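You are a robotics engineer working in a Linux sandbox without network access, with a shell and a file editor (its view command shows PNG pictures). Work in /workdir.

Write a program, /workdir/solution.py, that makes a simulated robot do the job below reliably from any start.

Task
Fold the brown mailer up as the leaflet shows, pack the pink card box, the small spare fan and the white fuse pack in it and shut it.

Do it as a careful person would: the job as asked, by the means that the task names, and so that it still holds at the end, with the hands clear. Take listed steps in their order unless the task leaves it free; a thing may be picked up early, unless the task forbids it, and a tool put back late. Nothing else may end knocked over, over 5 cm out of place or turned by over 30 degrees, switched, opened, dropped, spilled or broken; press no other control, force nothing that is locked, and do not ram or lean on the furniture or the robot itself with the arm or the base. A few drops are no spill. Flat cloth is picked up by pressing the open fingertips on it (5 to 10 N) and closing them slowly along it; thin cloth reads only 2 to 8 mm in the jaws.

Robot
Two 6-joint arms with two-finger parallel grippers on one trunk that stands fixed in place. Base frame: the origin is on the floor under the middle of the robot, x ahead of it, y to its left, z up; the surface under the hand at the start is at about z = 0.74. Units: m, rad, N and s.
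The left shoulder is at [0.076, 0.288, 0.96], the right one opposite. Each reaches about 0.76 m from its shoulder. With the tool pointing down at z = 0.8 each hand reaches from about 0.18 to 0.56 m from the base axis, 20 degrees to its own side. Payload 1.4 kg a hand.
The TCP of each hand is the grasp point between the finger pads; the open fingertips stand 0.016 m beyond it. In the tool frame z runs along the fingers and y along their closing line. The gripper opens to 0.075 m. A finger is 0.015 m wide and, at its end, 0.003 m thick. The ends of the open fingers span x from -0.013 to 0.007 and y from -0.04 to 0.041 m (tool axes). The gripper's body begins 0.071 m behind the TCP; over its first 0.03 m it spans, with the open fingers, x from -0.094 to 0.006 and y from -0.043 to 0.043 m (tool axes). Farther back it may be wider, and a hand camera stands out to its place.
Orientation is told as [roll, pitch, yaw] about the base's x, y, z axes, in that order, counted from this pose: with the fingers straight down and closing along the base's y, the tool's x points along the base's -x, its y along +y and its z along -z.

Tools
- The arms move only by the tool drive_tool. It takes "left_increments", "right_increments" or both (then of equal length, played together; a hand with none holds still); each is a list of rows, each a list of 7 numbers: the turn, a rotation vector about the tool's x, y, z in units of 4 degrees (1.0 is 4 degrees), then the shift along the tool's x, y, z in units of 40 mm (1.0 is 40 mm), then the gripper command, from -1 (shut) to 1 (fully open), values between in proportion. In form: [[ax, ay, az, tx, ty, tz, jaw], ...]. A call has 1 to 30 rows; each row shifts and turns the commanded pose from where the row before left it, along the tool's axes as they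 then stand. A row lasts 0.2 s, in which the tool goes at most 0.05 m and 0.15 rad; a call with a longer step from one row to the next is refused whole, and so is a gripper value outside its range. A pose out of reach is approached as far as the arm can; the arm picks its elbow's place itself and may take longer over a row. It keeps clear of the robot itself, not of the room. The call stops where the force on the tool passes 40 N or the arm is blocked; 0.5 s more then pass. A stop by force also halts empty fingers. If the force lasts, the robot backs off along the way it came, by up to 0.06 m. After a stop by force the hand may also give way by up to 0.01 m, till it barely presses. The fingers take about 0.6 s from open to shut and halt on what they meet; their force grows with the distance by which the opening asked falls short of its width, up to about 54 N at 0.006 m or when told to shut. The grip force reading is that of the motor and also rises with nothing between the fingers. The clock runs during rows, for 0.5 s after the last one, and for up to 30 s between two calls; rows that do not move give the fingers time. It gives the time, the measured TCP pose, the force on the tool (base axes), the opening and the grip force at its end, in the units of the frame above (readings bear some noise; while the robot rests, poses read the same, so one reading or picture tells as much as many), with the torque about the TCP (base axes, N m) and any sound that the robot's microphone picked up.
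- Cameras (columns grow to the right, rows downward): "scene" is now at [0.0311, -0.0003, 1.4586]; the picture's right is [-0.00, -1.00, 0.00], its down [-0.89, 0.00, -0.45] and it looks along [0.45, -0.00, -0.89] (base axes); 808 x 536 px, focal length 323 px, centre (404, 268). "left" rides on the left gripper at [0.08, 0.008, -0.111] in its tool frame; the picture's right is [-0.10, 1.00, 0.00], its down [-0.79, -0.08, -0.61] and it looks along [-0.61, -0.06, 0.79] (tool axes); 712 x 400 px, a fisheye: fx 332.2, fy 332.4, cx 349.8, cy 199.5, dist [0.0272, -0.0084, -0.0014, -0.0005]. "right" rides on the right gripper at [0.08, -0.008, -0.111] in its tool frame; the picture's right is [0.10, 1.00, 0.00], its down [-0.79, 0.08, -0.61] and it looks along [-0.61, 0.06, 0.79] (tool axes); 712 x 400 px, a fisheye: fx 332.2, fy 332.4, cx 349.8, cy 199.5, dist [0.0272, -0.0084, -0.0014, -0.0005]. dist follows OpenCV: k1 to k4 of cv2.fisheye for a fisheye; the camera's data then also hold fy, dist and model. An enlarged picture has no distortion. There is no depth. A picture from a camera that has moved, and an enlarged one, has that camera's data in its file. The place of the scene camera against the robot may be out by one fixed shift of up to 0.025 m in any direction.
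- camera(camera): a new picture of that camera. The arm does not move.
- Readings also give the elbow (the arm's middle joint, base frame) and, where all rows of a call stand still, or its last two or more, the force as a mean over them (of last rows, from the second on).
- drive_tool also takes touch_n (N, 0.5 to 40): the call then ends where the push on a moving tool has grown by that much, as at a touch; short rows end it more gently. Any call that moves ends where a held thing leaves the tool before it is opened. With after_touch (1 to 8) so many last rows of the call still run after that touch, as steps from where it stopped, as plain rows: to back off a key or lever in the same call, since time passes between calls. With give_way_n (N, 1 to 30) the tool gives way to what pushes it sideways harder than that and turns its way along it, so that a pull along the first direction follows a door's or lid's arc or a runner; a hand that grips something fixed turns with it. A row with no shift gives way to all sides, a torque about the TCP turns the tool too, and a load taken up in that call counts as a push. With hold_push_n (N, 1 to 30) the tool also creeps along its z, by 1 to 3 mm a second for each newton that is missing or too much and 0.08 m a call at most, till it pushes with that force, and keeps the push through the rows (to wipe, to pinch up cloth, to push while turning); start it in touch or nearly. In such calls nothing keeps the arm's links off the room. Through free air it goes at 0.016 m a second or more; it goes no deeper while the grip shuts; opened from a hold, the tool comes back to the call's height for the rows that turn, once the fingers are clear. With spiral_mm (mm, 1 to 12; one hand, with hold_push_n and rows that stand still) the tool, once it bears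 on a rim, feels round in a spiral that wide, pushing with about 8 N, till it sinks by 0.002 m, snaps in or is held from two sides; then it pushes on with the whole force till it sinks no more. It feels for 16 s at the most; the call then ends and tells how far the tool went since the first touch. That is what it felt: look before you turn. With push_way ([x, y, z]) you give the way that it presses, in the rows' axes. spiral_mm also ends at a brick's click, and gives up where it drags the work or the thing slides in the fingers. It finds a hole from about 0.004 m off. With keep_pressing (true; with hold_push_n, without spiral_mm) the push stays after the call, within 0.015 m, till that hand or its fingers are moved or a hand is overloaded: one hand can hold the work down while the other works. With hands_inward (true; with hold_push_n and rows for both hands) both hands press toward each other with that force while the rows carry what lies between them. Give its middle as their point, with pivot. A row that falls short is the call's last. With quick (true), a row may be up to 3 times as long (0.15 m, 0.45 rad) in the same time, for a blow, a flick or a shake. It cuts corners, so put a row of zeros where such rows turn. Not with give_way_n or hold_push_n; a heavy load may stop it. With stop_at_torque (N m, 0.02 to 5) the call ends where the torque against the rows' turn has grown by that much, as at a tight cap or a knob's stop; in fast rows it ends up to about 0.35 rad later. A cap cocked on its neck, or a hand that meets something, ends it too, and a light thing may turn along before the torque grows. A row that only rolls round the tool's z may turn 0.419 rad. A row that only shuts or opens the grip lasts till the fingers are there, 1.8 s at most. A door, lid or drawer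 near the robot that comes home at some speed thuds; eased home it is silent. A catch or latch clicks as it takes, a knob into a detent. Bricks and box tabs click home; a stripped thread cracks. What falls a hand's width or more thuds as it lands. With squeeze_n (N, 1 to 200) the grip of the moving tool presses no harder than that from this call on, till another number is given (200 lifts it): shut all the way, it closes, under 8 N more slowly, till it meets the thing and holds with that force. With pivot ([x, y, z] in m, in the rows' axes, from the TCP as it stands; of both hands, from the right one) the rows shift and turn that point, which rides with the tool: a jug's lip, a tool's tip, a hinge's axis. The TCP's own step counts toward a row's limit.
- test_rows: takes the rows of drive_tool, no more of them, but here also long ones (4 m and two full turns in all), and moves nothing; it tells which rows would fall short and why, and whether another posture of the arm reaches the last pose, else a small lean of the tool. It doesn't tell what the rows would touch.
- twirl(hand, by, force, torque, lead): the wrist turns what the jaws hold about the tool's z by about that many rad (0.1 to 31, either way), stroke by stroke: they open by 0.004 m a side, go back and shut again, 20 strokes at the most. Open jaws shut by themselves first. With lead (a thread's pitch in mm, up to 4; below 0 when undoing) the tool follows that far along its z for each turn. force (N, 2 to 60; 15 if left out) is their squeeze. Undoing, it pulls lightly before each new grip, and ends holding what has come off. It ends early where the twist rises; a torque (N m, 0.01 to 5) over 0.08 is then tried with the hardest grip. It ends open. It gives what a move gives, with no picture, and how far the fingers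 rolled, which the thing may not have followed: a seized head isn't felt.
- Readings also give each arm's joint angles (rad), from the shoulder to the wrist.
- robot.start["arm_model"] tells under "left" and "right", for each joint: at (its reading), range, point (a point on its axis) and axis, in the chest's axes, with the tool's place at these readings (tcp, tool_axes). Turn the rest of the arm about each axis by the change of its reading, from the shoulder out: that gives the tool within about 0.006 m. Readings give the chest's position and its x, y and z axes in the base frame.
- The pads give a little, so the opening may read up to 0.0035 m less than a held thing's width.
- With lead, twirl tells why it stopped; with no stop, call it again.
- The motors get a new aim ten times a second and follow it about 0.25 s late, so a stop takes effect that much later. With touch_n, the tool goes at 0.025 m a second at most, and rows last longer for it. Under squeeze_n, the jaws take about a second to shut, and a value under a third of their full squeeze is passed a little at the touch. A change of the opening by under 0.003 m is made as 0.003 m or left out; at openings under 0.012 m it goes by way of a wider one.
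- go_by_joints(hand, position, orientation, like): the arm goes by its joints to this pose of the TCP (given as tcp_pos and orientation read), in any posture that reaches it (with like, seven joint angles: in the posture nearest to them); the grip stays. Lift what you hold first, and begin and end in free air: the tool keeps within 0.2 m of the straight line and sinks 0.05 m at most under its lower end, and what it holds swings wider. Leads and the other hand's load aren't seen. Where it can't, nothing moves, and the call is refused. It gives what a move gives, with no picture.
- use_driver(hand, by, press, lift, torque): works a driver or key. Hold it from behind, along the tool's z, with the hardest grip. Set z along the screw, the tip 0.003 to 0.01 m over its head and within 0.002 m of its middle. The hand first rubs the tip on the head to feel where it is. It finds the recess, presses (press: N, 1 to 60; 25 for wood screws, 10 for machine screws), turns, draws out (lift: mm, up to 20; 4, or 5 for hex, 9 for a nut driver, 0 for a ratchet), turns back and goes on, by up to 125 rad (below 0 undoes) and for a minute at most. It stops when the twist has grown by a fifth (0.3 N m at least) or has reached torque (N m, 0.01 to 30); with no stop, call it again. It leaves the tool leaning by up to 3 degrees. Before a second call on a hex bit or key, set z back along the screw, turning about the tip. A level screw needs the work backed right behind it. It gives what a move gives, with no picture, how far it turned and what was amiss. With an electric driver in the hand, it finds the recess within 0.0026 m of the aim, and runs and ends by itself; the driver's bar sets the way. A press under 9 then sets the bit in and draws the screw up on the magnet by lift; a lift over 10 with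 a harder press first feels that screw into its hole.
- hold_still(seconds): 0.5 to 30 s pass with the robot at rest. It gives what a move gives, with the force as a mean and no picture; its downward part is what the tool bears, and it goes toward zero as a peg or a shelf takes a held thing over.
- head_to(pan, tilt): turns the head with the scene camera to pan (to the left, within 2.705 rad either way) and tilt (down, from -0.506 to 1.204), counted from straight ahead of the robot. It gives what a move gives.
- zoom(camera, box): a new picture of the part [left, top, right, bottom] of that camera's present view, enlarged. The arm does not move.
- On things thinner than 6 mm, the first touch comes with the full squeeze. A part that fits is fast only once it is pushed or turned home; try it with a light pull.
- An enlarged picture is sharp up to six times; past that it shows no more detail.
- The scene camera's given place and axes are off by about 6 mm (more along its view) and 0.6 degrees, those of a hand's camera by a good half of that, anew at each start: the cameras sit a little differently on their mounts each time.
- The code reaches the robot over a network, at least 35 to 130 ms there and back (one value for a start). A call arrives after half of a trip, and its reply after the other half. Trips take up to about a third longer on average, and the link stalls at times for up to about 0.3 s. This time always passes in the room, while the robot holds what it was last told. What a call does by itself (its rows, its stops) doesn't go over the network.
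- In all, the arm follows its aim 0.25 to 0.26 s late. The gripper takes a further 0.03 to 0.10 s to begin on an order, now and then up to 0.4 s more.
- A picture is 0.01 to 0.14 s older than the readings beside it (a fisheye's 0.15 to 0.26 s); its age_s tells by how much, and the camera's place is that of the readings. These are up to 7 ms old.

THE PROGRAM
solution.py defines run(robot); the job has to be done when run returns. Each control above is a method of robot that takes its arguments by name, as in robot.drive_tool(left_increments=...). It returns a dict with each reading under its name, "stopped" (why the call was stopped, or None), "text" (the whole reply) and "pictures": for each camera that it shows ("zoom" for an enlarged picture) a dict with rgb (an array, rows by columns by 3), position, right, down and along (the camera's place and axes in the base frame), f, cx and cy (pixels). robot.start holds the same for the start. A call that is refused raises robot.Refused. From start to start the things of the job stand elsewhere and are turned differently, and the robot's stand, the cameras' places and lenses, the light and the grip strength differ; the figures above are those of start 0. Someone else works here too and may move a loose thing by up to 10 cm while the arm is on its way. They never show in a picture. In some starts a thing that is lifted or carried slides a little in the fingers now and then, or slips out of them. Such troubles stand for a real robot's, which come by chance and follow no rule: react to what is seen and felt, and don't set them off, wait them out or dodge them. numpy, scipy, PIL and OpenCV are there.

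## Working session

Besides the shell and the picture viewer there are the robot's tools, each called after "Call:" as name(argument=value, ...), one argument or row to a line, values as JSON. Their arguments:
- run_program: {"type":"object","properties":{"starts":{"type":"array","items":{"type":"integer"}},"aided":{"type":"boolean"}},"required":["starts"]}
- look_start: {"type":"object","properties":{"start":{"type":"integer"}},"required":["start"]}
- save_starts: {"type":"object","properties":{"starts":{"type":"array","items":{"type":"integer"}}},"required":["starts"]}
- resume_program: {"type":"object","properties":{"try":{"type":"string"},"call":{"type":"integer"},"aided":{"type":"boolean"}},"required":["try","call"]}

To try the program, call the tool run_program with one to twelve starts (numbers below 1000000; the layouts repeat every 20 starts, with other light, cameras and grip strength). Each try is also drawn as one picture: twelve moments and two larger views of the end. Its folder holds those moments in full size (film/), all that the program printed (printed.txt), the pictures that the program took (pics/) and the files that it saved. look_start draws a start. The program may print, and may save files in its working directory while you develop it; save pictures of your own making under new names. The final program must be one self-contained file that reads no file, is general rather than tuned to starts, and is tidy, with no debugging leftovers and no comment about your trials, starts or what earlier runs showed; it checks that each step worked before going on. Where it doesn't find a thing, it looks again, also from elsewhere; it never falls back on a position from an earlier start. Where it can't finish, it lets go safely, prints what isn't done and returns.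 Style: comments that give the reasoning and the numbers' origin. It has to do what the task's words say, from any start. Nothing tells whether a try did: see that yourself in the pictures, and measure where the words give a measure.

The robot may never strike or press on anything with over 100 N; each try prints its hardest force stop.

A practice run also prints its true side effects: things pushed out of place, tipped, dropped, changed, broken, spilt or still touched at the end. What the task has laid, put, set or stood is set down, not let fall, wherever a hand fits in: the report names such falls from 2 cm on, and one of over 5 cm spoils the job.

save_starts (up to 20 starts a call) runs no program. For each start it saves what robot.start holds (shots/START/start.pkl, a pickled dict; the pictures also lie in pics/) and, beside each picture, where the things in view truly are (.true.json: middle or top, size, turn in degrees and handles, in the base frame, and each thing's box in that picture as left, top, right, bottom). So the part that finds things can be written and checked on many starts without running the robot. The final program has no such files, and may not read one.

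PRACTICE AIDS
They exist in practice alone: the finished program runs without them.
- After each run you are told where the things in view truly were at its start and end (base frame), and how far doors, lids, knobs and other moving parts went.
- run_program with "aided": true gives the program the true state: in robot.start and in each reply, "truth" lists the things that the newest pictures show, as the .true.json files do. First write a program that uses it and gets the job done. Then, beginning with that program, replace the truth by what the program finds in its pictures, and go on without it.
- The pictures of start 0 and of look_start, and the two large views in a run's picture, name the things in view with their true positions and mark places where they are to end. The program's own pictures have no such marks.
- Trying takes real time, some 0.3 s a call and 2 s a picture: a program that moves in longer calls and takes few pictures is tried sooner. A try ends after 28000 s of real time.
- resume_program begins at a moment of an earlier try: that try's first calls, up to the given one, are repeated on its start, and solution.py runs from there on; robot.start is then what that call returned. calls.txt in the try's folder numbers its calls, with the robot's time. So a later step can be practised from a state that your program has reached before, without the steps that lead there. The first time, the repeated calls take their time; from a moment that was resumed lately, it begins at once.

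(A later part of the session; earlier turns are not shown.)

```bash
cd /workdir && cat src/p1_kin.py src/p2_model.py
```

```text
"""Folds the brown mailer, packs the card box, the fan and the fuse pack in it and shuts it.

Lengths are in mm, forces in N and angles in degrees; only joint angles and rotation vectors are
in rad. The mailer's frame lies on the table under the middle of its base: u runs to the right as
seen from the front wall, v toward the lid.

Two facts shape nearly every step. The arms are soft and their readings are off by about 10 mm, so
they are first calibrated against the flat blank, and forces are set by commanding the deflection
that goes with them. And a crease springs back: held at an angle A it comes to rest near
0.65 (A - 11), so whatever has to stand upright by itself is first folded to 145 or more.
"""
import itertools
import re

import cv2
import numpy as np
from scipy.optimize import least_squares, nnls
from scipy.spatial.transform import Rotation

SIDE = {'left': 1, 'right': -1}
TABLE = 740.0


class Trouble(Exception):
    """A step did not go as it should. Whoever catches this lets go, looks and tries again."""


# ---------------------------------------------------------------------------------------- geometry

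rad = np.radians


def vec(*a):
    return np.array(a, float)


def sind(a):
    return np.sin(rad(a))


def cosd(a):
    return np.cos(rad(a))


def wrap(a, period=360):
    return (a + period/2) % period - period/2


def turn(v):
    return cv2.Rodrigues(np.asarray(v, float))[0]


def rotvec(R):
    return Rotation.from_matrix(R).as_rotvec()


def rx(a):
    return turn((rad(a), 0, 0))


def ry(a):
    return turn((0, rad(a), 0))


def rz(a):
    return turn((0, 0, rad(a)))


def axes(z, x=None, y=None):
    """A tool's orientation from the way its fingers point and, roughly, one more of its axes."""
    z = vec(*z)/np.linalg.norm(z)
    x = np.cross(y, z) if x is None else vec(*x)
    x -= z*(x @ z)
    x /= np.linalg.norm(x)
    return np.c_[x, np.cross(z, x), z]


def leaning(bearing, lean, roll=0):
    """A tool whose hand leans from the vertical toward that bearing; at roll 0 its camera is on that side."""
    return rz(bearing) @ ry(lean) @ np.diag([1., -1, -1]) @ rz(roll)


class Frame:
    def __init__(self, origin, R):
        self.origin, self.R = vec(*origin), R

    def point(self, p):
        return self.origin + np.asarray(p, float) @ self.R.T

    def local(self, p):
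        return (p - self.origin) @ self.R

    def nudged(self, by):
        return Frame(self.origin + by[:3], turn(by[3:]) @ self.R)

    def nudge_to(self, other):
        return np.r_[other.origin - self.origin, rotvec(other.R @ self.R.T)]

    def times(self, other):
        return Frame(self.point(other.origin), self.R @ other.R)

    def inverted(self):
        return Frame(-self.origin @ self.R, self.R.T)

    def mirrored(self, s):
        """Moves are written for the mailer's right side (s = 1); in this frame they serve the left one (-1) too."""
        return Frame(self.origin, self.R*(s, 1, 1))


def bearing_of(v):
    return np.degrees(np.arctan2(v[1], v[0]))


def on_table(x, y, yaw):
    return Frame((x, y, TABLE), rz(yaw))


def flat_pose(frame):
    return vec(*frame.origin[:2], bearing_of(frame.R[:, 0]))


WORLD = Frame((0, 0, 0), np.eye(3))
UP = vec(0, 0, 1)


# -------------------------------------------------------------------------------------- kinematics
# The robot's arm model in closed form: a turn about the vertical, three pitches, a yaw and a roll.

DOWN = np.diag([-1., 1, -1])
FLANGE = np.array([[0, 0, 1.], [0, 1, 0], [-1, 0, 0]])
WRIST = vec(44, 0, 166.3)  # from the wrist's centre to the TCP, in tool axes
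# The joints' ranges; the elbow is kept from stretching out beyond 0.5.
LIMITS = np.array([(-2.5831, 3.0194), (-1.5359, 2.0595), (0.5, 3.0543),
                   (-1.5359, 1.5359), (0.0349, 3.1067), (-2.0595, 2.0595)])


def shoulder(hand):
    return vec(60, 300*SIDE[hand], 960)


def chain(hand, q):
    """The TCP's place and axes, and for each joint a point on its axis and that axis."""
    s, a = SIDE[hand], np.degrees(q)
    base = rz(-s*a[0])
    upper, fore, link = (base @ ry(pitch) for pitch in np.cumsum(a[1:4]) - (0, 90, 90))
    knuckle = link @ rz(s*(a[4] - 90))
    R = knuckle @ rx(-s*a[5]) @ FLANGE
    P = np.cumsum([shoulder(hand), 20*base[:, 0], 264*upper[:, 2], fore @ (245, 0, 60), 74*link[:, 0], (0, 0, 0)], 0)
    return P[5] + R @ WRIST, R, P, np.array([-s*UP, *[base[:, 1]]*3, s*link[:, 2], -s*knuckle[:, 0]])


def forward(hand, q):
    return chain(hand, q)[:2]


def inverse(hand, p, R):
    """The joint angles for a TCP pose; beyond reach, the elbow's lies outside its range."""
    s, w = SIDE[hand], p - R @ WRIST - shoulder(hand)
    bearing = np.arctan2(w[1], w[0])
    M = turn(-bearing*UP) @ R @ FLANGE.T
    pitch = (np.arctan2(-M[2, 0], M[0, 0]) + np.pi/2) % (2*np.pi) - np.pi/2
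    yaw = np.arcsin(np.clip(M[1, 0], -1, 1))
    roll = (turn((0, pitch, 0)) @ turn(yaw*UP)).T @ M[:, 1]
    r, z = np.hypot(w[0], w[1]) - 20 - 74*np.cos(pitch), w[2] + 74*np.sin(pitch)
    upper, fore = 264, np.hypot(245, 60)
    cos_bend = (r*r + z*z - upper**2 - fore**2)/(2*upper*fore)
    bend = np.arccos(np.clip(cos_bend, -1, 1))
    q2 = np.arctan2(r, z) - np.arctan2(fore*np.sin(bend), upper + fore*np.cos(bend))
    q3 = bend + np.arctan2(60, 245) if cos_bend <= 1 else -cos_bend
    return vec(-s*bearing, q2, q3, pitch - q2 - q3 + np.pi/2, np.pi/2 + s*yaw, -s*np.arctan2(roll[2], roll[1]))


def margin(q):
    return min((q - LIMITS[:, 0]).min(), (LIMITS[:, 1] - q).min())


def weight_load(hand, q):
    """The torque of the arm's weight on each joint, as a share of its usual size. The masses (kg) are estimates."""
    _, R, P, A = chain(hand, q)
    centres = np.vstack([(P[1:4] + P[2:5])/2, P[4] + R @ (0, 0, 10), P[4] + R @ (8, 0, 85)])
    moments = np.cross(centres[None] - P[:, None], -9.81e-3*UP)*vec(1.4, 1.0, 0.45, 0.4, 0.75)[:, None]
    return np.triu(np.einsum('jkd,jd->jk', moments, A), -1).sum(1)/(1, 6, 5, 1.5, 0.5, 0.1)


# ------------------------------------------------------------------------------------------ shapes

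class Plate:
    """A convex polygon with a thickness: a panel of the mailer, a thing to pack, a piece of furniture."""

    def __init__(self, polygon, thickness, spacing=4.0):
        xy = cv2.convexHull(np.array(polygon, 'f4'))[:, 0].astype(float)
        n, h, d = len(xy), thickness/2, np.roll(xy, -1, 0) - xy
        self.corners = np.vstack([np.c_[xy, np.full(n, w)] for w in (-h, h)])
        outward = np.c_[d[:, 1], -d[:, 0], np.zeros(n)]/np.linalg.norm(d, axis=1)[:, None]
        self.normals, self.offsets = np.vstack([outward, UP, -UP]), np.r_[(outward[:, :2]*xy).sum(1), h, h]
        edges = [(k + i, k + (i + 1) % n) for k in (0, n) for i in range(n)] + [(i, n + i) for i in range(n)]
        points, ways = [], []
        for a, b in self.corners[edges]:
            length = np.linalg.norm(b - a)
            count = int((length - 1)/spacing)
            points += [a + (b - a)*(k + 0.5)/count for k in range(count)]
            ways += [(b - a)/length]*count
        self.points, self.ways = np.array(points), np.array(ways)

    def distance(self, frame, points):
        """From each point to the plate; a little too small off its corners."""
        return (frame.local(points) @ self.normals.T - self.offsets).max(1)

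    def hit(self, frame, eye, points):
        """Whether the ray from the eye through each point meets the plate."""
        eye = frame.local(eye)
        slope = (frame.local(points) - eye) @ self.normals.T
        t = (self.offsets - self.normals @ eye)/np.where(abs(slope) < 1e-9, 1e-9, slope)
        return np.where(slope < 0, t, 0).max(1) < np.where(slope >= 0, t, np.inf).min(1)


def rectangle(length, width):
    return np.array([(-1, -1), (1, -1), (1, 1), (-1, 1)])*(length/2, width/2)


def prism(polygon, bottom, top):
    return Plate(polygon, top - bottom, 300), Frame((top + bottom)/2*UP, np.eye(3))


def block(x, y, z):
    return prism(list(itertools.product(x, y)), *z)


STAND = block((-200, 162), (-750, 750), (0, 890))  # the cabinet that carries the arms
CARD = 2.8


def mailer_panels():
    """Each panel's parent, a point on its crease, the crease's axis and its shape, as measured on the flat blank."""
    def both(half):
        return half + [(-u, v) for u, v in half]

    panels = {}

    def add(name, parent, point, outline):
        axis = np.cross((*np.sign(point), 0), UP)
        panels[name] = (parent, vec(*point, 0), axis, Plate(outline, CARD))

    add('base', None, (0, 0), both([(88.2, -51.5), (88.2, 51.5)]))
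    add('front', 'base', (0, -51.5), both([(86, -51.5), (86, -115)]))
    add('back', 'base', (0, 51.5), both([(86, 51.5), (86, 114.4)]))
    add('lid', 'back', (0, 114.4), both([(78, 114.4), (78, 214.1)]))
    add('tuck', 'lid', (0, 214.1), both([(73, 214.1)] + [(53 + 20*cosd(a), 250.5 + 20*sind(a))
                                                         for a in np.linspace(0, 90, 5)]))
    ear = [(85, 54.8), (129.7, 55.2), (133.2, 59), (133.2, 97), (109.5, 111.3), (85, 113)]
    wing = [(77, 117.5), (89, 119.3), (99.5, 124), (116, 139), (131.7, 160.5), (131.7, 190), (77, 208)]
    for end, s in (('R', 1), ('L', -1)):
        for name, parent, outline in (
                ('front_ear', 'front', [(u, -v) for u, v in ear]), ('back_ear', 'back', ear), ('wing', 'lid', wing),
                ('outer', 'base', [(88.2, -53.3), (151.3, -53.3), (151.3, 53.3), (88.2, 53.3)]),
                ('top', 'outer' + end, [(151.3, -51), (158.1, -51), (158.1, 51), (151.3, 51)]),
                ('inner', 'top' + end, [(158.1, -49), (220.3, -46.3), (220.3, 46.3), (158.1, 49)])):
            add(name + end, parent, (s*outline[0][0], 0), [(s*u, v) for u, v in outline])
    return panels


PANELS = mailer_panels()


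def panel_frames(angles):
    """For each panel, what takes a point of the flat blank (u, v, w off its mid-plane) to its folded place."""
    frames = {'base': Frame(CARD/2*UP, np.eye(3))}
    for name, (parent, point, axis, _) in list(PANELS.items())[1:]:
        R = turn(axis*rad(angles.get(name, 0)))
        frames[name] = frames[parent].times(Frame(point - R @ point, R))
    return frames


def panel(name, **angles):
    return panel_frames(angles)[name]


def mailer_solids(state):
    """state holds x, y, yaw and the angle of every crease that is not flat."""
    box = on_table(state['x'], state['y'], state['yaw'])
    return [(PANELS[name][3], box.times(frame)) for name, frame in panel_frames(state).items()]


class Item:
    """A thing to pack. The jaws span it along its x or y ('spans', as bearings of the camera's side).

    Its place in the tray is at 'u', with the hand's camera toward 'bearing' and one of the 'leans';
    with these the fingers and the camera clear the walls, the lid and the things already packed.
    """
    HEIGHT = 16

    def __init__(self, name, colour, size, spans, u, bearing, leans):
        self.name, self.colour, self.size, self.spans = name, colour, size, spans
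        self.u, self.bearing, self.leans = u, bearing, leans
        self.plate = Plate(rectangle(*size), self.HEIGHT, 2.0)
        self.radius = np.hypot(*size)/2
        self.pose, self.floor = None, 0  # x, y and yaw while they are known, and its height over the table

    def width(self, span):
        return self.size[int(abs(wrap(span, 180)) < 45)]

    def solid(self, pose=None):
        x, y, yaw = self.pose if pose is None else pose
        return self.plate, Frame((x, y, TABLE + self.floor + self.HEIGHT/2), rz(yaw))


def things_to_pack():
    return [Item('pink card box', 'pink', (70, 45), (0, 180), 9, -90, (27,)),
            Item('small spare fan', 'black', (50, 50), (0, 90, 180, 270), -45, 180, (-15, 0, 10)),
            Item('white fuse pack', 'white', (55, 32), (90, 270), 54, 0, (-15, 0, 10))]


def finger_points():
    """One finger in tool axes: a straight edge on the camera's side, a slanted one opposite."""
    profile = np.array([(-64, -94, 20), (-58, -94, 20), (-48, -73, 20), (-30, -54, 14),
                        (-11, -34, 8), (3, -19, 5.5), (16, -6, 3)]).T
    points = []
    for z in (16, 8, -1, -12, -25, -40, -52, -64):
        slanted, thick = (np.interp(z, profile[0], row) for row in profile[1:])
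        points += [(x, y, z, 0) for x in np.linspace(slanted, 6.5, int(2 + (6.5 - slanted)/16)) for y in (0, thick)]
    return np.array(points)


FINGER = finger_points()


def arm_spheres(hand, q, gap):
    """Spheres (x, y, z, radius) round the fingers, palm, motor, camera, wrist and forearm."""
    p, R, P, A = chain(hand, q)
    s, finger = SIDE[hand], FINGER + (0, max(gap, 0)/2, 0, 0)
    tool = np.vstack([finger, finger*(1, -1, 1, 1),
                      [(x, y, -76, 14) for x in range(-80, 0, 18) for y in (-30, -10, 10, 30)],
                      [(-44, 0, z, 31) for z in (-105, -130, -155)],
                      [(x, s*(x + 20)/13, -118, r) for x, r in ((5, 8), (20, 8), (35, 8), (50, 8), (62, 8), (84, 20))]])
    tool[:, :3] = tool[:, :3] @ R.T + p
    forearm = turn(A[1]*rad(13.8)) @ (P[3] - P[2])/252
    return np.vstack([tool, (*(P[4] + 55*s*A[4]), 42), (*P[4], 36), (*(0.6*P[3] + 0.4*P[4] + 40*s*A[4]), 36),
                      (*P[3], 45), [(*(P[3] - forearm*d), 42) for d in range(30, 241, 35)]])


def clearance(spheres, solids=(), other=None):
    gaps = [(plate.distance(frame, spheres[:, :3]) - spheres[:, 3]).min() for plate, frame in solids]
    if other is not None:
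        apart = np.linalg.norm(spheres[:, None, :3] - other[:, :3], axis=2)
        gaps.append((apart - spheres[:, 3:] - other[:, 3]).min())
    return min(gaps)
```

```bash
cd /workdir && cat src/p3_see.py src/p4_motion.py
```

```text
# ------------------------------------------------------------------------------------------ seeing

CELL = 3.0
MAP = np.stack(np.meshgrid(np.arange(-60, 1000, CELL), np.arange(-750, 750, CELL), TABLE, indexing='ij'), -1)[:, :, 0]


def told_camera(picture):
    R = Rotation.from_matrix(np.c_[picture['right'], picture['down'], picture['along']]).as_matrix()
    return Frame(1000*np.array(picture['position']), R)


class View:
    """A picture with its camera.

    'warm', (R - B)/(R + B), hardly changes with light or shade: it is about -0.32 on the blue table,
    0.21 on the card and near 0 on whatever is grey or white. 'tone' is the same but goes to 0 on black.
    """

    def __init__(self, picture, camera):
        self.camera, self.dist = camera, picture.get('dist')
        self.focal = vec(picture['f'], picture.get('fy', picture['f']))
        self.centre = vec(picture['cx'], picture['cy']) - 0.5*(self.dist is None)
        R, G, B = cv2.split(cv2.GaussianBlur(picture['rgb'].astype('f4'), (0, 0), 0.8))
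        self.rgb = picture['rgb']  #D
        self.size = vec(*R.shape[::-1])
        self.warm, green = (R - B)/(R + B + 10), (2*G - R - B)/(R + 2*G + B + 20)
        light = np.median((R + B)[self.warm < -0.24]) if (self.warm < -0.24).any() else 180
        self.tone = (R - B)/(np.maximum(R + B, 0.8*light) + 10)
        self.blue = (self.warm < -0.17) & (R + B > 0.3*light)
        self.card = (self.warm > 0.11) & (green > -0.04) & (R + B > 30)
        self.colours = dict(pink=(green < -0.05) & (self.warm > 0) & (R + B > 0.7*light),
                            white=(abs(self.warm) < 0.09) & (abs(green) < 0.035) & (R + B > 1.4*light),
                            black=(R + B < 0.55*light) & (abs(self.tone) < 0.08))

    def project(self, points, camera=None):
        p = (camera or self.camera).local(points)
        if self.dist is None:
            return self.centre + self.focal*p[..., :2]/np.maximum(p[..., 2:], 1)
        r = np.hypot(p[..., 0], p[..., 1]) + 1e-9
        t = np.arctan2(r, p[..., 2])
        bent = t*np.polyval([*self.dist[::-1], 1], np.minimum(t, 1.3)**2)
        return self.centre + self.focal*p[..., :2]*(bent/r)[..., None]

    def sample(self, image, uv):
        uv = uv.astype('f4')
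        return cv2.remap(image.astype('f4'), uv[..., 0], uv[..., 1], cv2.INTER_LINEAR)

    def from_above(self, image, height=0):
        """The image laid onto a level plane at that height over the table, on the grid MAP."""
        return self.sample(image, self.project(MAP + height*UP))

    def silhouette(self, solids):
        mask = np.zeros(self.warm.shape, 'u1')
        for plate, frame in solids:
            uv = self.project(frame.point(plate.corners)).clip(-4000, 4000)
            cv2.fillConvexPoly(mask, cv2.convexHull(np.round(16*uv).astype('i4')), 1, shift=4)
        return mask


def edge_points(solids):
    return np.vstack([frame.point(plate.points) for plate, frame in solids])


def fit_outline(view, image, least, place, x, spread, reaches):
    """Least squares on the places where a model's outline meets the blue table.

    place(x) gives the solids and the camera; x is drawn toward its first value within spread. The
    image is above 'least' on the model. Each pass looks 'reach' pixels across the outline. Returns x,
    its information matrix, and which of the outline's points in the picture were found.
    """
    first = x = vec(*x)
    spread = vec(*spread)
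    for reach_px in reaches:
        solids, camera = place(x)
        points, eye = edge_points(solids), camera.origin

        def hidden(at):
            return np.any([plate.hit(frame, eye, at) for plate, frame in solids], 0)

        # A point of an edge is on the outline if a ray just beside it misses every plate.
        side = np.cross(np.vstack([plate.ways @ frame.R.T for plate, frame in solids]), points - eye)
        side /= np.linalg.norm(side, axis=1)[:, None] + 1e-9
        side[hidden(points + 2*side)] *= -1
        uv = view.project(points, camera)
        use = ~hidden(points + 2*side) & ~hidden(points + 0.3*side) & ((uv > 4) & (uv < view.size - 5)).all(1)
        if use.sum() < 8:
            return first, np.diag(spread**-2), np.zeros(1, bool)
        points, side, uv = points[use], side[use], uv[use]
        along = view.project(points + 1e-3*np.cross(points - eye, side), camera) - uv
        across = along[:, ::-1]*(1, -1)/np.linalg.norm(along, axis=1)[:, None]
        across *= np.sign((across*(view.project(points + side, camera) - uv)).sum(1))[:, None]
        steps = np.arange(-reach_px - 3, reach_px + 3.1, 0.5)
        line = view.sample(image, uv[:, None] + across[:, None]*steps[:, None])
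        inside, outside, drop = line[:, :-10], line[:, 10:], line[:, 3:-7] - line[:, 7:-3]
        good = (inside > least) & (outside < -0.17) & (inside - outside > 0.14) & (drop > 0.05)
        i, k = np.arange(len(uv)), 1 + np.argmax((drop*good/(1 + 0.5*(steps[5:-5]/reach_px)**2))[:, 1:-1], 1)
        good, a, b, c = good[i, k], drop[i, k - 1], drop[i, k], drop[i, k + 1]
        found = steps[k + 5] + 0.5*np.clip(0.5*(a - c)/np.minimum(a - 2*b + c, -1e-6), -1, 1)
        J = np.zeros((len(uv), len(x)))
        for j, h in enumerate(np.diag(1e-3*spread)):
            moved, moved_camera = place(x + h)
            J[:, j] = ((view.project(edge_points(moved)[use], moved_camera) - uv)*across).sum(1)/h[j]
        step = np.zeros(len(x))
        for scale in np.geomspace(reach_px, max(reach_px/4, 1.2), 8):
            # Points that disagree by more than the scale lose their weight.
            weight = good/(1 + ((found - J @ step)/scale)**2)**2/scale**2
            information = J.T @ (J*weight[:, None]) + np.diag(spread**-2)
            step = np.linalg.solve(information, J.T @ (weight*found) + (first - x)/spread**2)
        x = x + step
    return x, information, good & (abs(found - J @ step) < 1.5)


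def fit_camera(view, state, spread):
    """Where the camera truly stood, from the outline of the mailer; spread is (mm, rad)."""
    solids = mailer_solids(state)
    x, information, found = fit_outline(view, view.warm, 0.08, lambda x: (solids, view.camera.nudged(x)),
                                        np.zeros(6), np.repeat(spread, 3), (24, 14, 8, 4, 3))
    return view.camera.nudged(x), information, found


def fit_mailer(view, state, spread):
    """The state that fits best, varying only what spread names, and how well each value is now known."""
    def full(x):
        return {**state, **dict(zip(spread, x))}

    x, information, found = fit_outline(view, view.warm, 0.08, lambda x: (mailer_solids(full(x)), view.camera),
                                        [state.get(k, 0) for k in spread], spread.values(), (40, 22, 12, 7, 4, 3))
    return full(x), dict(zip(spread, np.diag(np.linalg.inv(information))**0.5)), found


def misfit(view, state, table):
    """The area (mm²) where the table shows though the mailer should be there, or card though it should not."""
    box = on_table(state['x'], state['y'], state['yaw'])
    pixel = view.camera.local(box.origin)[2]/view.focal[0]
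    mask = view.silhouette(mailer_solids(state))
    outside = cv2.distanceTransform(1 - mask, cv2.DIST_L2, 3)*pixel
    inside = cv2.distanceTransform(mask, cv2.DIST_L2, 3)*pixel
    # The floor and the leaflet's drawings are brownish too, so stray card counts only against the table's top.
    top = view.silhouette([block((table.edge + 8, 900), (-450, 450), (TABLE - 1, TABLE))]) > view.silhouette([table.leaflet])
    wrong = view.blue & (inside > 3) | view.card & top & (outside > 3) & (outside < 80)
    return cv2.morphologyEx(wrong.astype('u1'), cv2.MORPH_OPEN, np.ones((3, 3), 'u1')).sum()*pixel**2


def stencil(polygons):
    """Convex polygons (x, y about the origin) drawn on MAP's grid, with the origin in the middle."""
    n = int(max(abs(p).max() for p in polygons)/CELL) + 6
    image = np.zeros((2*n + 1, 2*n + 1), 'u1')
    for p in polygons:
        cv2.fillConvexPoly(image, cv2.convexHull(np.round(16*(n + p[:, ::-1]/CELL)).astype('i4')), 1, shift=4)
    return image.astype('f4')


def summed(image, kernel):
    return cv2.filter2D(image, -1, kernel, borderType=cv2.BORDER_CONSTANT)


def best_match(score, yaws, near=None, within=np.inf):
    """The pose (x, y, yaw) at which the map score(yaw) is highest, and its value there."""
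    too_far = 0 if near is None else 1e6*(np.linalg.norm(MAP[..., :2] - near[:2], axis=2) > within)
    best = (None, -np.inf)
    for yaw in yaws:
        total = score(yaw) - too_far
        i = np.unravel_index(np.argmax(total), total.shape)
        if total[i] > best[1]:
            best = (vec(*MAP[i][:2], yaw), total[i])
    return best


def search_mailer(view, state, turned, within):
    """A rough pose near the given one, by matching the shadow that the mailer would throw from the camera."""
    image, eye, at = view.from_above(view.card*1. - view.blue), view.camera.origin, vec(state['x'], state['y'])

    def score(yaw):
        rays = [frame.point(plate.corners) - eye for plate, frame in mailer_solids({**state, 'yaw': yaw})]
        kernel = stencil([(eye + r*(TABLE - eye[2])/r[:, 2:])[:, :2] - at for r in rays])
        return summed(image, kernel)/kernel.sum()

    (x, y, yaw), share = best_match(score, state['yaw'] + np.arange(-turned, turned + 1, 4), at, within)
    return {**state, 'x': x, 'y': y, 'yaw': wrap(yaw)}, share


def search_item(view, item, spheres, near=None, within=np.inf):
    """A rough pose of a thing, or None: a patch of its colour and size with blue or card round it.

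    Parts of the arms are black and white too, so what their spheres hide is left out.
    """
    own, ground = view.from_above(view.colours[item.colour], 12), view.from_above(view.blue | view.card, 12)
    eye = view.camera.origin
    for *centre, radius in spheres[spheres[:, 2] < eye[2] - 60]:
        k = (TABLE + 12 - eye[2])/(centre[2] - eye[2])
        row, column = ((eye + k*(centre - eye) - MAP[0, 0])[:2]/CELL).astype(int).tolist()
        cv2.circle(own, (column, row), int(k*(radius + 4)/CELL), 0, -1)

    def score(yaw):
        inner, outer = (stencil([rectangle(*np.add(item.size, d)) @ rz(yaw)[:2, :2].T]) for d in (-4, 30))
        rim = outer - cv2.erode(outer, np.ones((5, 5), 'u1'))
        # Labels and the fan's hub cover up to half of the top, so that much of the colour is enough.
        return np.minimum.reduce([np.minimum(summed(own, inner)/inner.sum()*4, 1),
                                  1 - summed(ground, inner)/inner.sum(), summed(ground, rim)/rim.sum()*1.2]) \
            + 0.2*summed(own - ground, inner)/inner.sum()

    pose, value = best_match(score, range(0, 180, 10), near, within)
    say('   search', item.colour, pose, round(value, 2))  #D
    return pose if value > 0.75 else None


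def fit_item(view, item, pose):
    """Its exact pose from its outline, or None if too little of that is found."""
    image = np.where(view.card, -0.3, view.tone)  # the card counts as table here
    pose, _, found = fit_outline(view, image, -0.1, lambda x: ([item.solid(x)], view.camera),
                                 pose, (10, 10, 12), (20, 12, 7, 4, 3))
    say('   fit', item.colour, pose, round(found.mean(), 2))  #D
    return pose if found.mean() > 0.4 else None


class Table:
    """Its near edge (x), its ends (|y|), where its top is bare, and the leaflet that stands on it."""

    def __init__(self, view):
        x, y, square = MAP[:, 0, 0], MAP[0, :, 1], np.ones((5, 5), 'u1')
        self.bare = cv2.morphologyEx((view.from_above(view.blue) > 0.5).astype('u1'), cv2.MORPH_OPEN, square)
        seen = self.bare.sum(0)*CELL > 60
        if seen.sum()*CELL < 400:
            raise Trouble('the table is not in sight')
        self.ends = {'right': -y[seen][0], 'left': y[seen][-1]}
        # The blank may cover the edge over a stretch, so the edge is where the blue begins soonest.
        begins = x[self.bare.argmax(0)[seen]] - CELL/2
        self.edge = np.median(begins[begins < np.percentile(begins, 15) + 10])
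        paper = (view.from_above(view.colours['white']) > 0.5) & (x > self.edge + 280)[:, None] & (abs(y) < 450)
        _, labels, stats, _ = cv2.connectedComponentsWithStats(
            cv2.morphologyEx(paper.astype('u1'), cv2.MORPH_CLOSE, square))
        # Laid onto the table, the leaflet's picture begins at its foot and covers all that lies under it.
        wide = np.isin(labels, 1 + np.flatnonzero(stats[1:, cv2.CC_STAT_WIDTH]*CELL > 150))
        self.leaflet = prism(cv2.approxPolyDP(cv2.convexHull(MAP[wide][:, :2].astype('f4')), 4, True)[:, 0],
                             TABLE, 1100) if wide.any() else block((self.edge + 400, 1200), (-750, 750), (TABLE, 1100))

    def solids(self):
        """A wall may stand close to either end."""
        walls = [block((-200, 1200), SIDE[hand]*vec(end + 20, 1200), (0, 2000)) for hand, end in self.ends.items()]
        return [STAND, block((self.edge, 1200), (-750, 750), (TABLE - 40, TABLE + 5)), self.leaflet, *walls]


# ------------------------------------------------------------------------------------------ moving

FRICTION_LAG = vec(5, 15, 10, 10, 9, 8)*1e-3  # how far (rad) each joint stays behind its command
STIFFNESS = vec(80, 80, 80, 10, 10, 10)  # N m per rad, from pressing on the table
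BACKLASH = 0.0034  # the first joint has this much play (rad) that its reading does not show
SAG = vec(0, 3.5, 9, 8.5, 0, 0)*1e-3  # nor do the readings show how far (rad) the arm's weight bends the joints
NO_FORCE = np.zeros(3)


def tip_offset(finger, gap):
    """From the TCP to one fingertip (1 or -1, along the tool's y) or to the point between the tips (0)."""
    return vec(0, finger*(max(gap, 0)/2 + 1.5), 16)


class Arm:
    """Turns paths of the true fingertips, with the force that they are to exert, into rows for drive_tool."""

    def __init__(self, hand, start):
        self.hand, self.gap = hand, 75.
        self.set_errors(*np.zeros((3, 6)))
        self.read(start)
        self.mount = Frame(*self.measured).inverted().times(told_camera(start['pictures'][hand]))
        self.restart()

    def set_errors(self, offset, base, camera):
        """Each joint's offset, and how the arm's foot and its camera sit off their given places."""
        R = turn(base[3:])
        self.offset, self.camera_error = offset, camera
        self.base = Frame(shoulder(self.hand) + base[:3] - R @ shoulder(self.hand), R)

    def read(self, reply):
        R = Rotation.from_euler('xyz', reply[self.hand + '_orientation']).as_matrix() @ DOWN
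        self.measured = (1000*np.array(reply[self.hand + '_tcp_pos']), R)
        self.opening = 1000*reply[self.hand + '_opening']
        self.force = -np.array(reply[self.hand + '_force'])

    def restart(self, stopped=True):
        """Plan on from where the arm is. After a stop the robot's command is the measured pose."""
        if stopped:
            self.sent, self.push = self.measured, NO_FORCE
        self.goal = self.actual()
        self.q = self.solve(*self.goal)
        self.lag = inverse(self.hand, *self.sent) - inverse(self.hand, *self.measured)

    def joint_error(self, q):
        return self.offset + SAG*weight_load(self.hand, q)

    def solve(self, p, R):
        return inverse(self.hand, self.base.local(p), self.base.R.T @ R)

    def spare(self, p, R):
        """How far (rad) the joints' readings stay from their limits at a true pose of the TCP."""
        return margin(self.solve(p, R) - self.offset)

    def reach(self, tip, R):
        return self.spare(tip - 16*R[:, 2], R)

    def joints(self, measured=None):
        """The joint readings for a measured pose, less the play of the first joint."""
        q = inverse(self.hand, *(measured or self.measured))
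        q[0] -= BACKLASH*np.clip((inverse(self.hand, *self.sent)[0] - q[0])/FRICTION_LAG[0], -1, 1)
        return q

    def actual(self, q=None):
        q = self.joints() if q is None else q
        p, R = forward(self.hand, q + self.joint_error(q))
        return self.base.point(p), self.base.R @ R

    def camera(self, q):
        return Frame(*self.actual(q)).times(self.mount.nudged(self.camera_error))

    def tip(self, finger=0):
        p, R = self.actual()
        return p + R @ tip_offset(finger, self.opening)

    def spheres(self, step=None):
        p, R, gap = (*self.goal, self.gap) if step is None else step[:3]
        return arm_spheres(self.hand, inverse(self.hand, p, R), gap)

    def shortfall(self, way):
        """The force along a direction that would make up for what the tips lag behind their goal."""
        p, R = self.goal
        tip = p + 16*R[:, 2]
        _, _, P, A = chain(self.hand, inverse(self.hand, p, R))
        levers = np.cross(A, tip - P) @ way
        return 1000*(tip - self.tip()) @ way/(levers**2/STIFFNESS).sum()

    def plan(self, ways, frame):
        """A path of (TCP, axes, gap, force, finger), one entry for each row, through the waypoints.

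        A waypoint may give: p (the tip's place) or by (its shift), R, gap (below 0 grips), F (the force
        to exert), f (which fingertip is meant), frame, step (mm a row) or n (rows), and joints (go
        there by the joints instead of straight). What it does not give stays as it is.
        """
        path, (p, R), gap, force, finger = [], self.goal, self.gap, self.push, 0
        for way in ways:
            at = way.get('frame', frame)
            mirror = round(np.linalg.det(at.R))
            finger = mirror*way['f'] if 'f' in way else finger
            tip = p + R @ tip_offset(finger, gap)
            to = at.point(way['p']) if 'p' in way else tip + at.R @ way.get('by', (0, 0, 0))
            to_R, to_gap = at.R @ way['R']*(1, mirror, 1) if 'R' in way else R, way.get('gap', gap)
            to_force = at.R @ way['F'] if 'F' in way else force
            if way.get('joints'):
                q = inverse(self.hand, p, R)
                change = inverse(self.hand, to - to_R @ tip_offset(finger, to_gap), to_R) - q
                # No row then shifts by over 36 mm or turns by over 0.12 rad, well within the robot's limits.
                n = int(max(abs(change) @ (600, 600, 520, 290, 200, 90)/45, abs(change).sum()/0.2)) + 1
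                while True:
                    poses = [forward(self.hand, q + change*k/n) for k in range(n + 1)]
                    if all(np.linalg.norm(a[0] - b[0]) < 36 and np.linalg.norm(rotvec(a[1].T @ b[1])) < 0.11
                           for a, b in zip(poses, poses[1:])):
                        break
                    n += 1 + n//5
                path += [(*pose, to_gap, to_force, finger) for pose in poses[1:]]
            else:
                spin = rotvec(R.T @ to_R)
                n = way.get('n', max(np.linalg.norm(to - tip)/way.get('step', 20), np.linalg.norm(spin)/0.09, 1))
                # The soft wrist turns by about 0.025 rad for each newton, so forces are built up in steps too.
                n = int(np.ceil(max(n, np.linalg.norm(to_force - force)/2.5) - 1e-6))
                for k in np.arange(1, n + 1)/n:
                    Rk, gap_k = R @ turn(spin*k), gap + (to_gap - gap)*k if finger else to_gap
                    path.append((tip + (to - tip)*k - Rk @ tip_offset(finger, gap_k), Rk, gap_k,
                                 force + (to_force - force)*k, finger))
            p, R, gap, force = path[-1][:4]
        return path

    def rows(self, path):
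        """Each command leads the wanted joint angles by their friction lag and by their give under the force."""
        rows = []
        for p, R, gap, force, finger in path:
            q = self.solve(p, R)
            _, _, P, A = chain(self.hand, q)
            give = np.cross(A, p + R @ tip_offset(finger, gap) - P) @ force/1000/STIFFNESS
            self.lag = np.clip(self.lag + 2*(q + give - self.q), -FRICTION_LAG, FRICTION_LAG)
            self.q = q + give
            (p0, R0), (p1, R1) = self.sent, forward(self.hand, q - self.joint_error(q) + self.lag + give)
            spin, shift = rotvec(R0.T @ R1), R0.T @ (p1 - p0)
            # A row beyond 50 mm or 0.15 rad would be refused; the next row makes up for what is cut off.
            cut = max(1, np.linalg.norm(shift)/49, np.linalg.norm(spin)/0.148)
            rows.append([*np.degrees(spin/cut)/4, *shift/cut/40, np.clip(gap/37.5 - 1, -1, 1)])
            self.sent = (p0 + R0 @ shift/cut, R0 @ turn(spin/cut))
            self.goal, self.gap, self.push = (p, R), gap, force
        return np.array(rows).tolist()


def other_hand(hand):
    return 'left' if hand == 'right' else 'right'


class Body:
    """Both arms, and what they have to keep clear of."""

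    def __init__(self, robot):
        self.robot, self.sounds = robot, []
        self.arms = {hand: Arm(hand, robot.start) for hand in SIDE}
        self.table, self.mailer, self.items, self.carried = None, None, things_to_pack(), None

    def obstacles(self, but=None):
        things = [item.solid() for item in self.items if item.pose is not None and item is not but]
        return self.table.solids() + things + (mailer_solids(self.mailer) if self.mailer else [])

    def parked(self, hand):
        """Out of the scene camera's view of the table. The hand reaches 60 mm farther out than its tips."""
        return dict(p=vec(215, SIDE[hand]*np.clip(self.table.ends[hand] - 80, 380, 470), 950), R=DOWN, frame=WORLD)

    def note(self, reply):
        for arm in self.arms.values():
            arm.read(reply)
        self.sounds += re.findall(r'heard: (.*)', reply['text'])
        return reply

    def wait(self, seconds):
        self.note(self.robot.hold_still(seconds=seconds))

    def move(self, frame, options=None, **ways):
        """Takes one hand or both through their waypoints (see Arm.plan); options go to drive_tool."""
        paths = {hand: self.arms[hand].plan(way, frame) for hand, way in ways.items()}
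        count = max(map(len, paths.values()))
        for hand, path in paths.items():
            path += [path[-1]]*(count - len(path))
            if min(self.arms[hand].spare(*step[:2]) for step in path) < 0.015:
                raise Trouble(f'a place is beyond the reach of the {hand} arm')
        self.check(paths)  #D
        done = 0
        while done < count:
            reply = self.drive({hand: path[done:done + 30] for hand, path in paths.items()}, options)
            if 'out of reach' in reply['text']:
                # The robot has changed its command by an unknown amount; a move by the joints sets it anew.
                for hand in paths:
                    self.note(self.robot.go_by_joints(hand=hand, position=reply[hand + '_tcp_pos'],
                                                      orientation=reply[hand + '_orientation']))
                    self.arms[hand].restart()
                raise Trouble('an arm came too near the robot itself')
            if not reply['stopped']:
                done += 30
                continue
            for hand in paths:
                self.arms[hand].restart()
            if 'left the tool' not in reply['stopped'] or self.carried:
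                raise Trouble(reply['stopped'].split(';')[0])
            # Card that bends in the jaws can pass for lost. The force is built up again and the move goes on;
            # a true loss shows at the next look.
            done += int(re.search(r'row (\d+)', reply['stopped'])[1]) - 1
            self.drive({hand: [(p, R, gap, force*k, finger) for k in np.linspace(0, 1, 7)]
                        for hand, path in paths.items() for p, R, gap, force, finger in [path[max(done - 1, 0)]]})

    def drive(self, paths, options=None):
        rows = {hand + '_increments': self.arms[hand].rows(path) for hand, path in paths.items()}
        return self.note(self.robot.drive_tool(**rows, **(options or {})))

    def route(self, hand, frame, goal, enough=25):
        """Waypoints to a goal through free air: the simplest of many routes that keeps clear, or else the clearest."""
        arm, solids, other = self.arms[hand], self.obstacles(), self.arms[other_hand(hand)].spheres()
        goal = {'gap': arm.gap, 'frame': frame, **goal, 'F': NO_FORCE, 'joints': True}
        (p, R0), (q, R1, *_) = arm.goal, arm.plan([dict(goal, joints=False, n=1)], frame)[-1]

        def room(step):
            return clearance(arm.spheres(step), solids, other) if arm.spare(*step[:2]) > 0.02 else -1000

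        def via(tcp, R):
            return dict(goal, p=tcp + R @ tip_offset(0, 0), R=R, f=0, frame=WORLD)

        def routes():
            yield []
            aside = vec(-30, 70*SIDE[hand], 40)
            for d0, d1 in [(60*UP, 60*UP), (-60*R0[:, 2], -60*R1[:, 2]), (aside, aside), (130*UP, 130*UP)]:
                yield from ([via(q + d1, R1)], [via(p + d0, R0)], [via(p + d0, R0), via(q + d1, R1)])
            yield [dict(goal, **self.parked(hand))]
            for d0, d1 in np.random.default_rng(0).normal((-20, 40*SIDE[hand], 60), 55, (25, 2, 3)):
                yield from ([via(p + d0, R0), via(q + d1, R1)], [via(p + d0, R0), dict(goal, **self.parked(hand))])

        # Next to the start and the goal a route cannot be clearer than they are themselves.
        enough = min(enough, clearance(arm.spheres(), solids, other) - 2, room((q, R1, goal['gap'])) - 2)
        best = (-np.inf, None)
        for vias in routes():
            if all(arm.reach(way['p'], way['R']) > 0.05 for way in vias):
                least = np.inf
                for step in arm.plan(vias + [goal], frame):
                    least = min(least, room(step))
                    if least <= best[0]:
                        break
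                best = max(best, (least, vias), key=lambda route: route[0])
                if best[0] >= enough:
                    break
        if best[0] < min(enough, 12): say('   CLOSE', hand, round(best[0]), round(enough), len(best[1]))  #D
        if best[0] < min(enough - 6, 3) or enough < -500:
            raise Trouble(f'the {hand} arm finds no free way')
        return best[1] + [goal]

    def travel(self, hand, frame, goal):
        self.move(frame, **{hand: self.route(hand, frame, goal)})

    def park(self, *hands):
        for hand in hands or SIDE:
            p, R = self.arms[hand].goal
            if np.linalg.norm(p + R @ tip_offset(0, 0) - self.parked(hand)['p']) > 15:
                self.travel(hand, WORLD, self.parked(hand))
```

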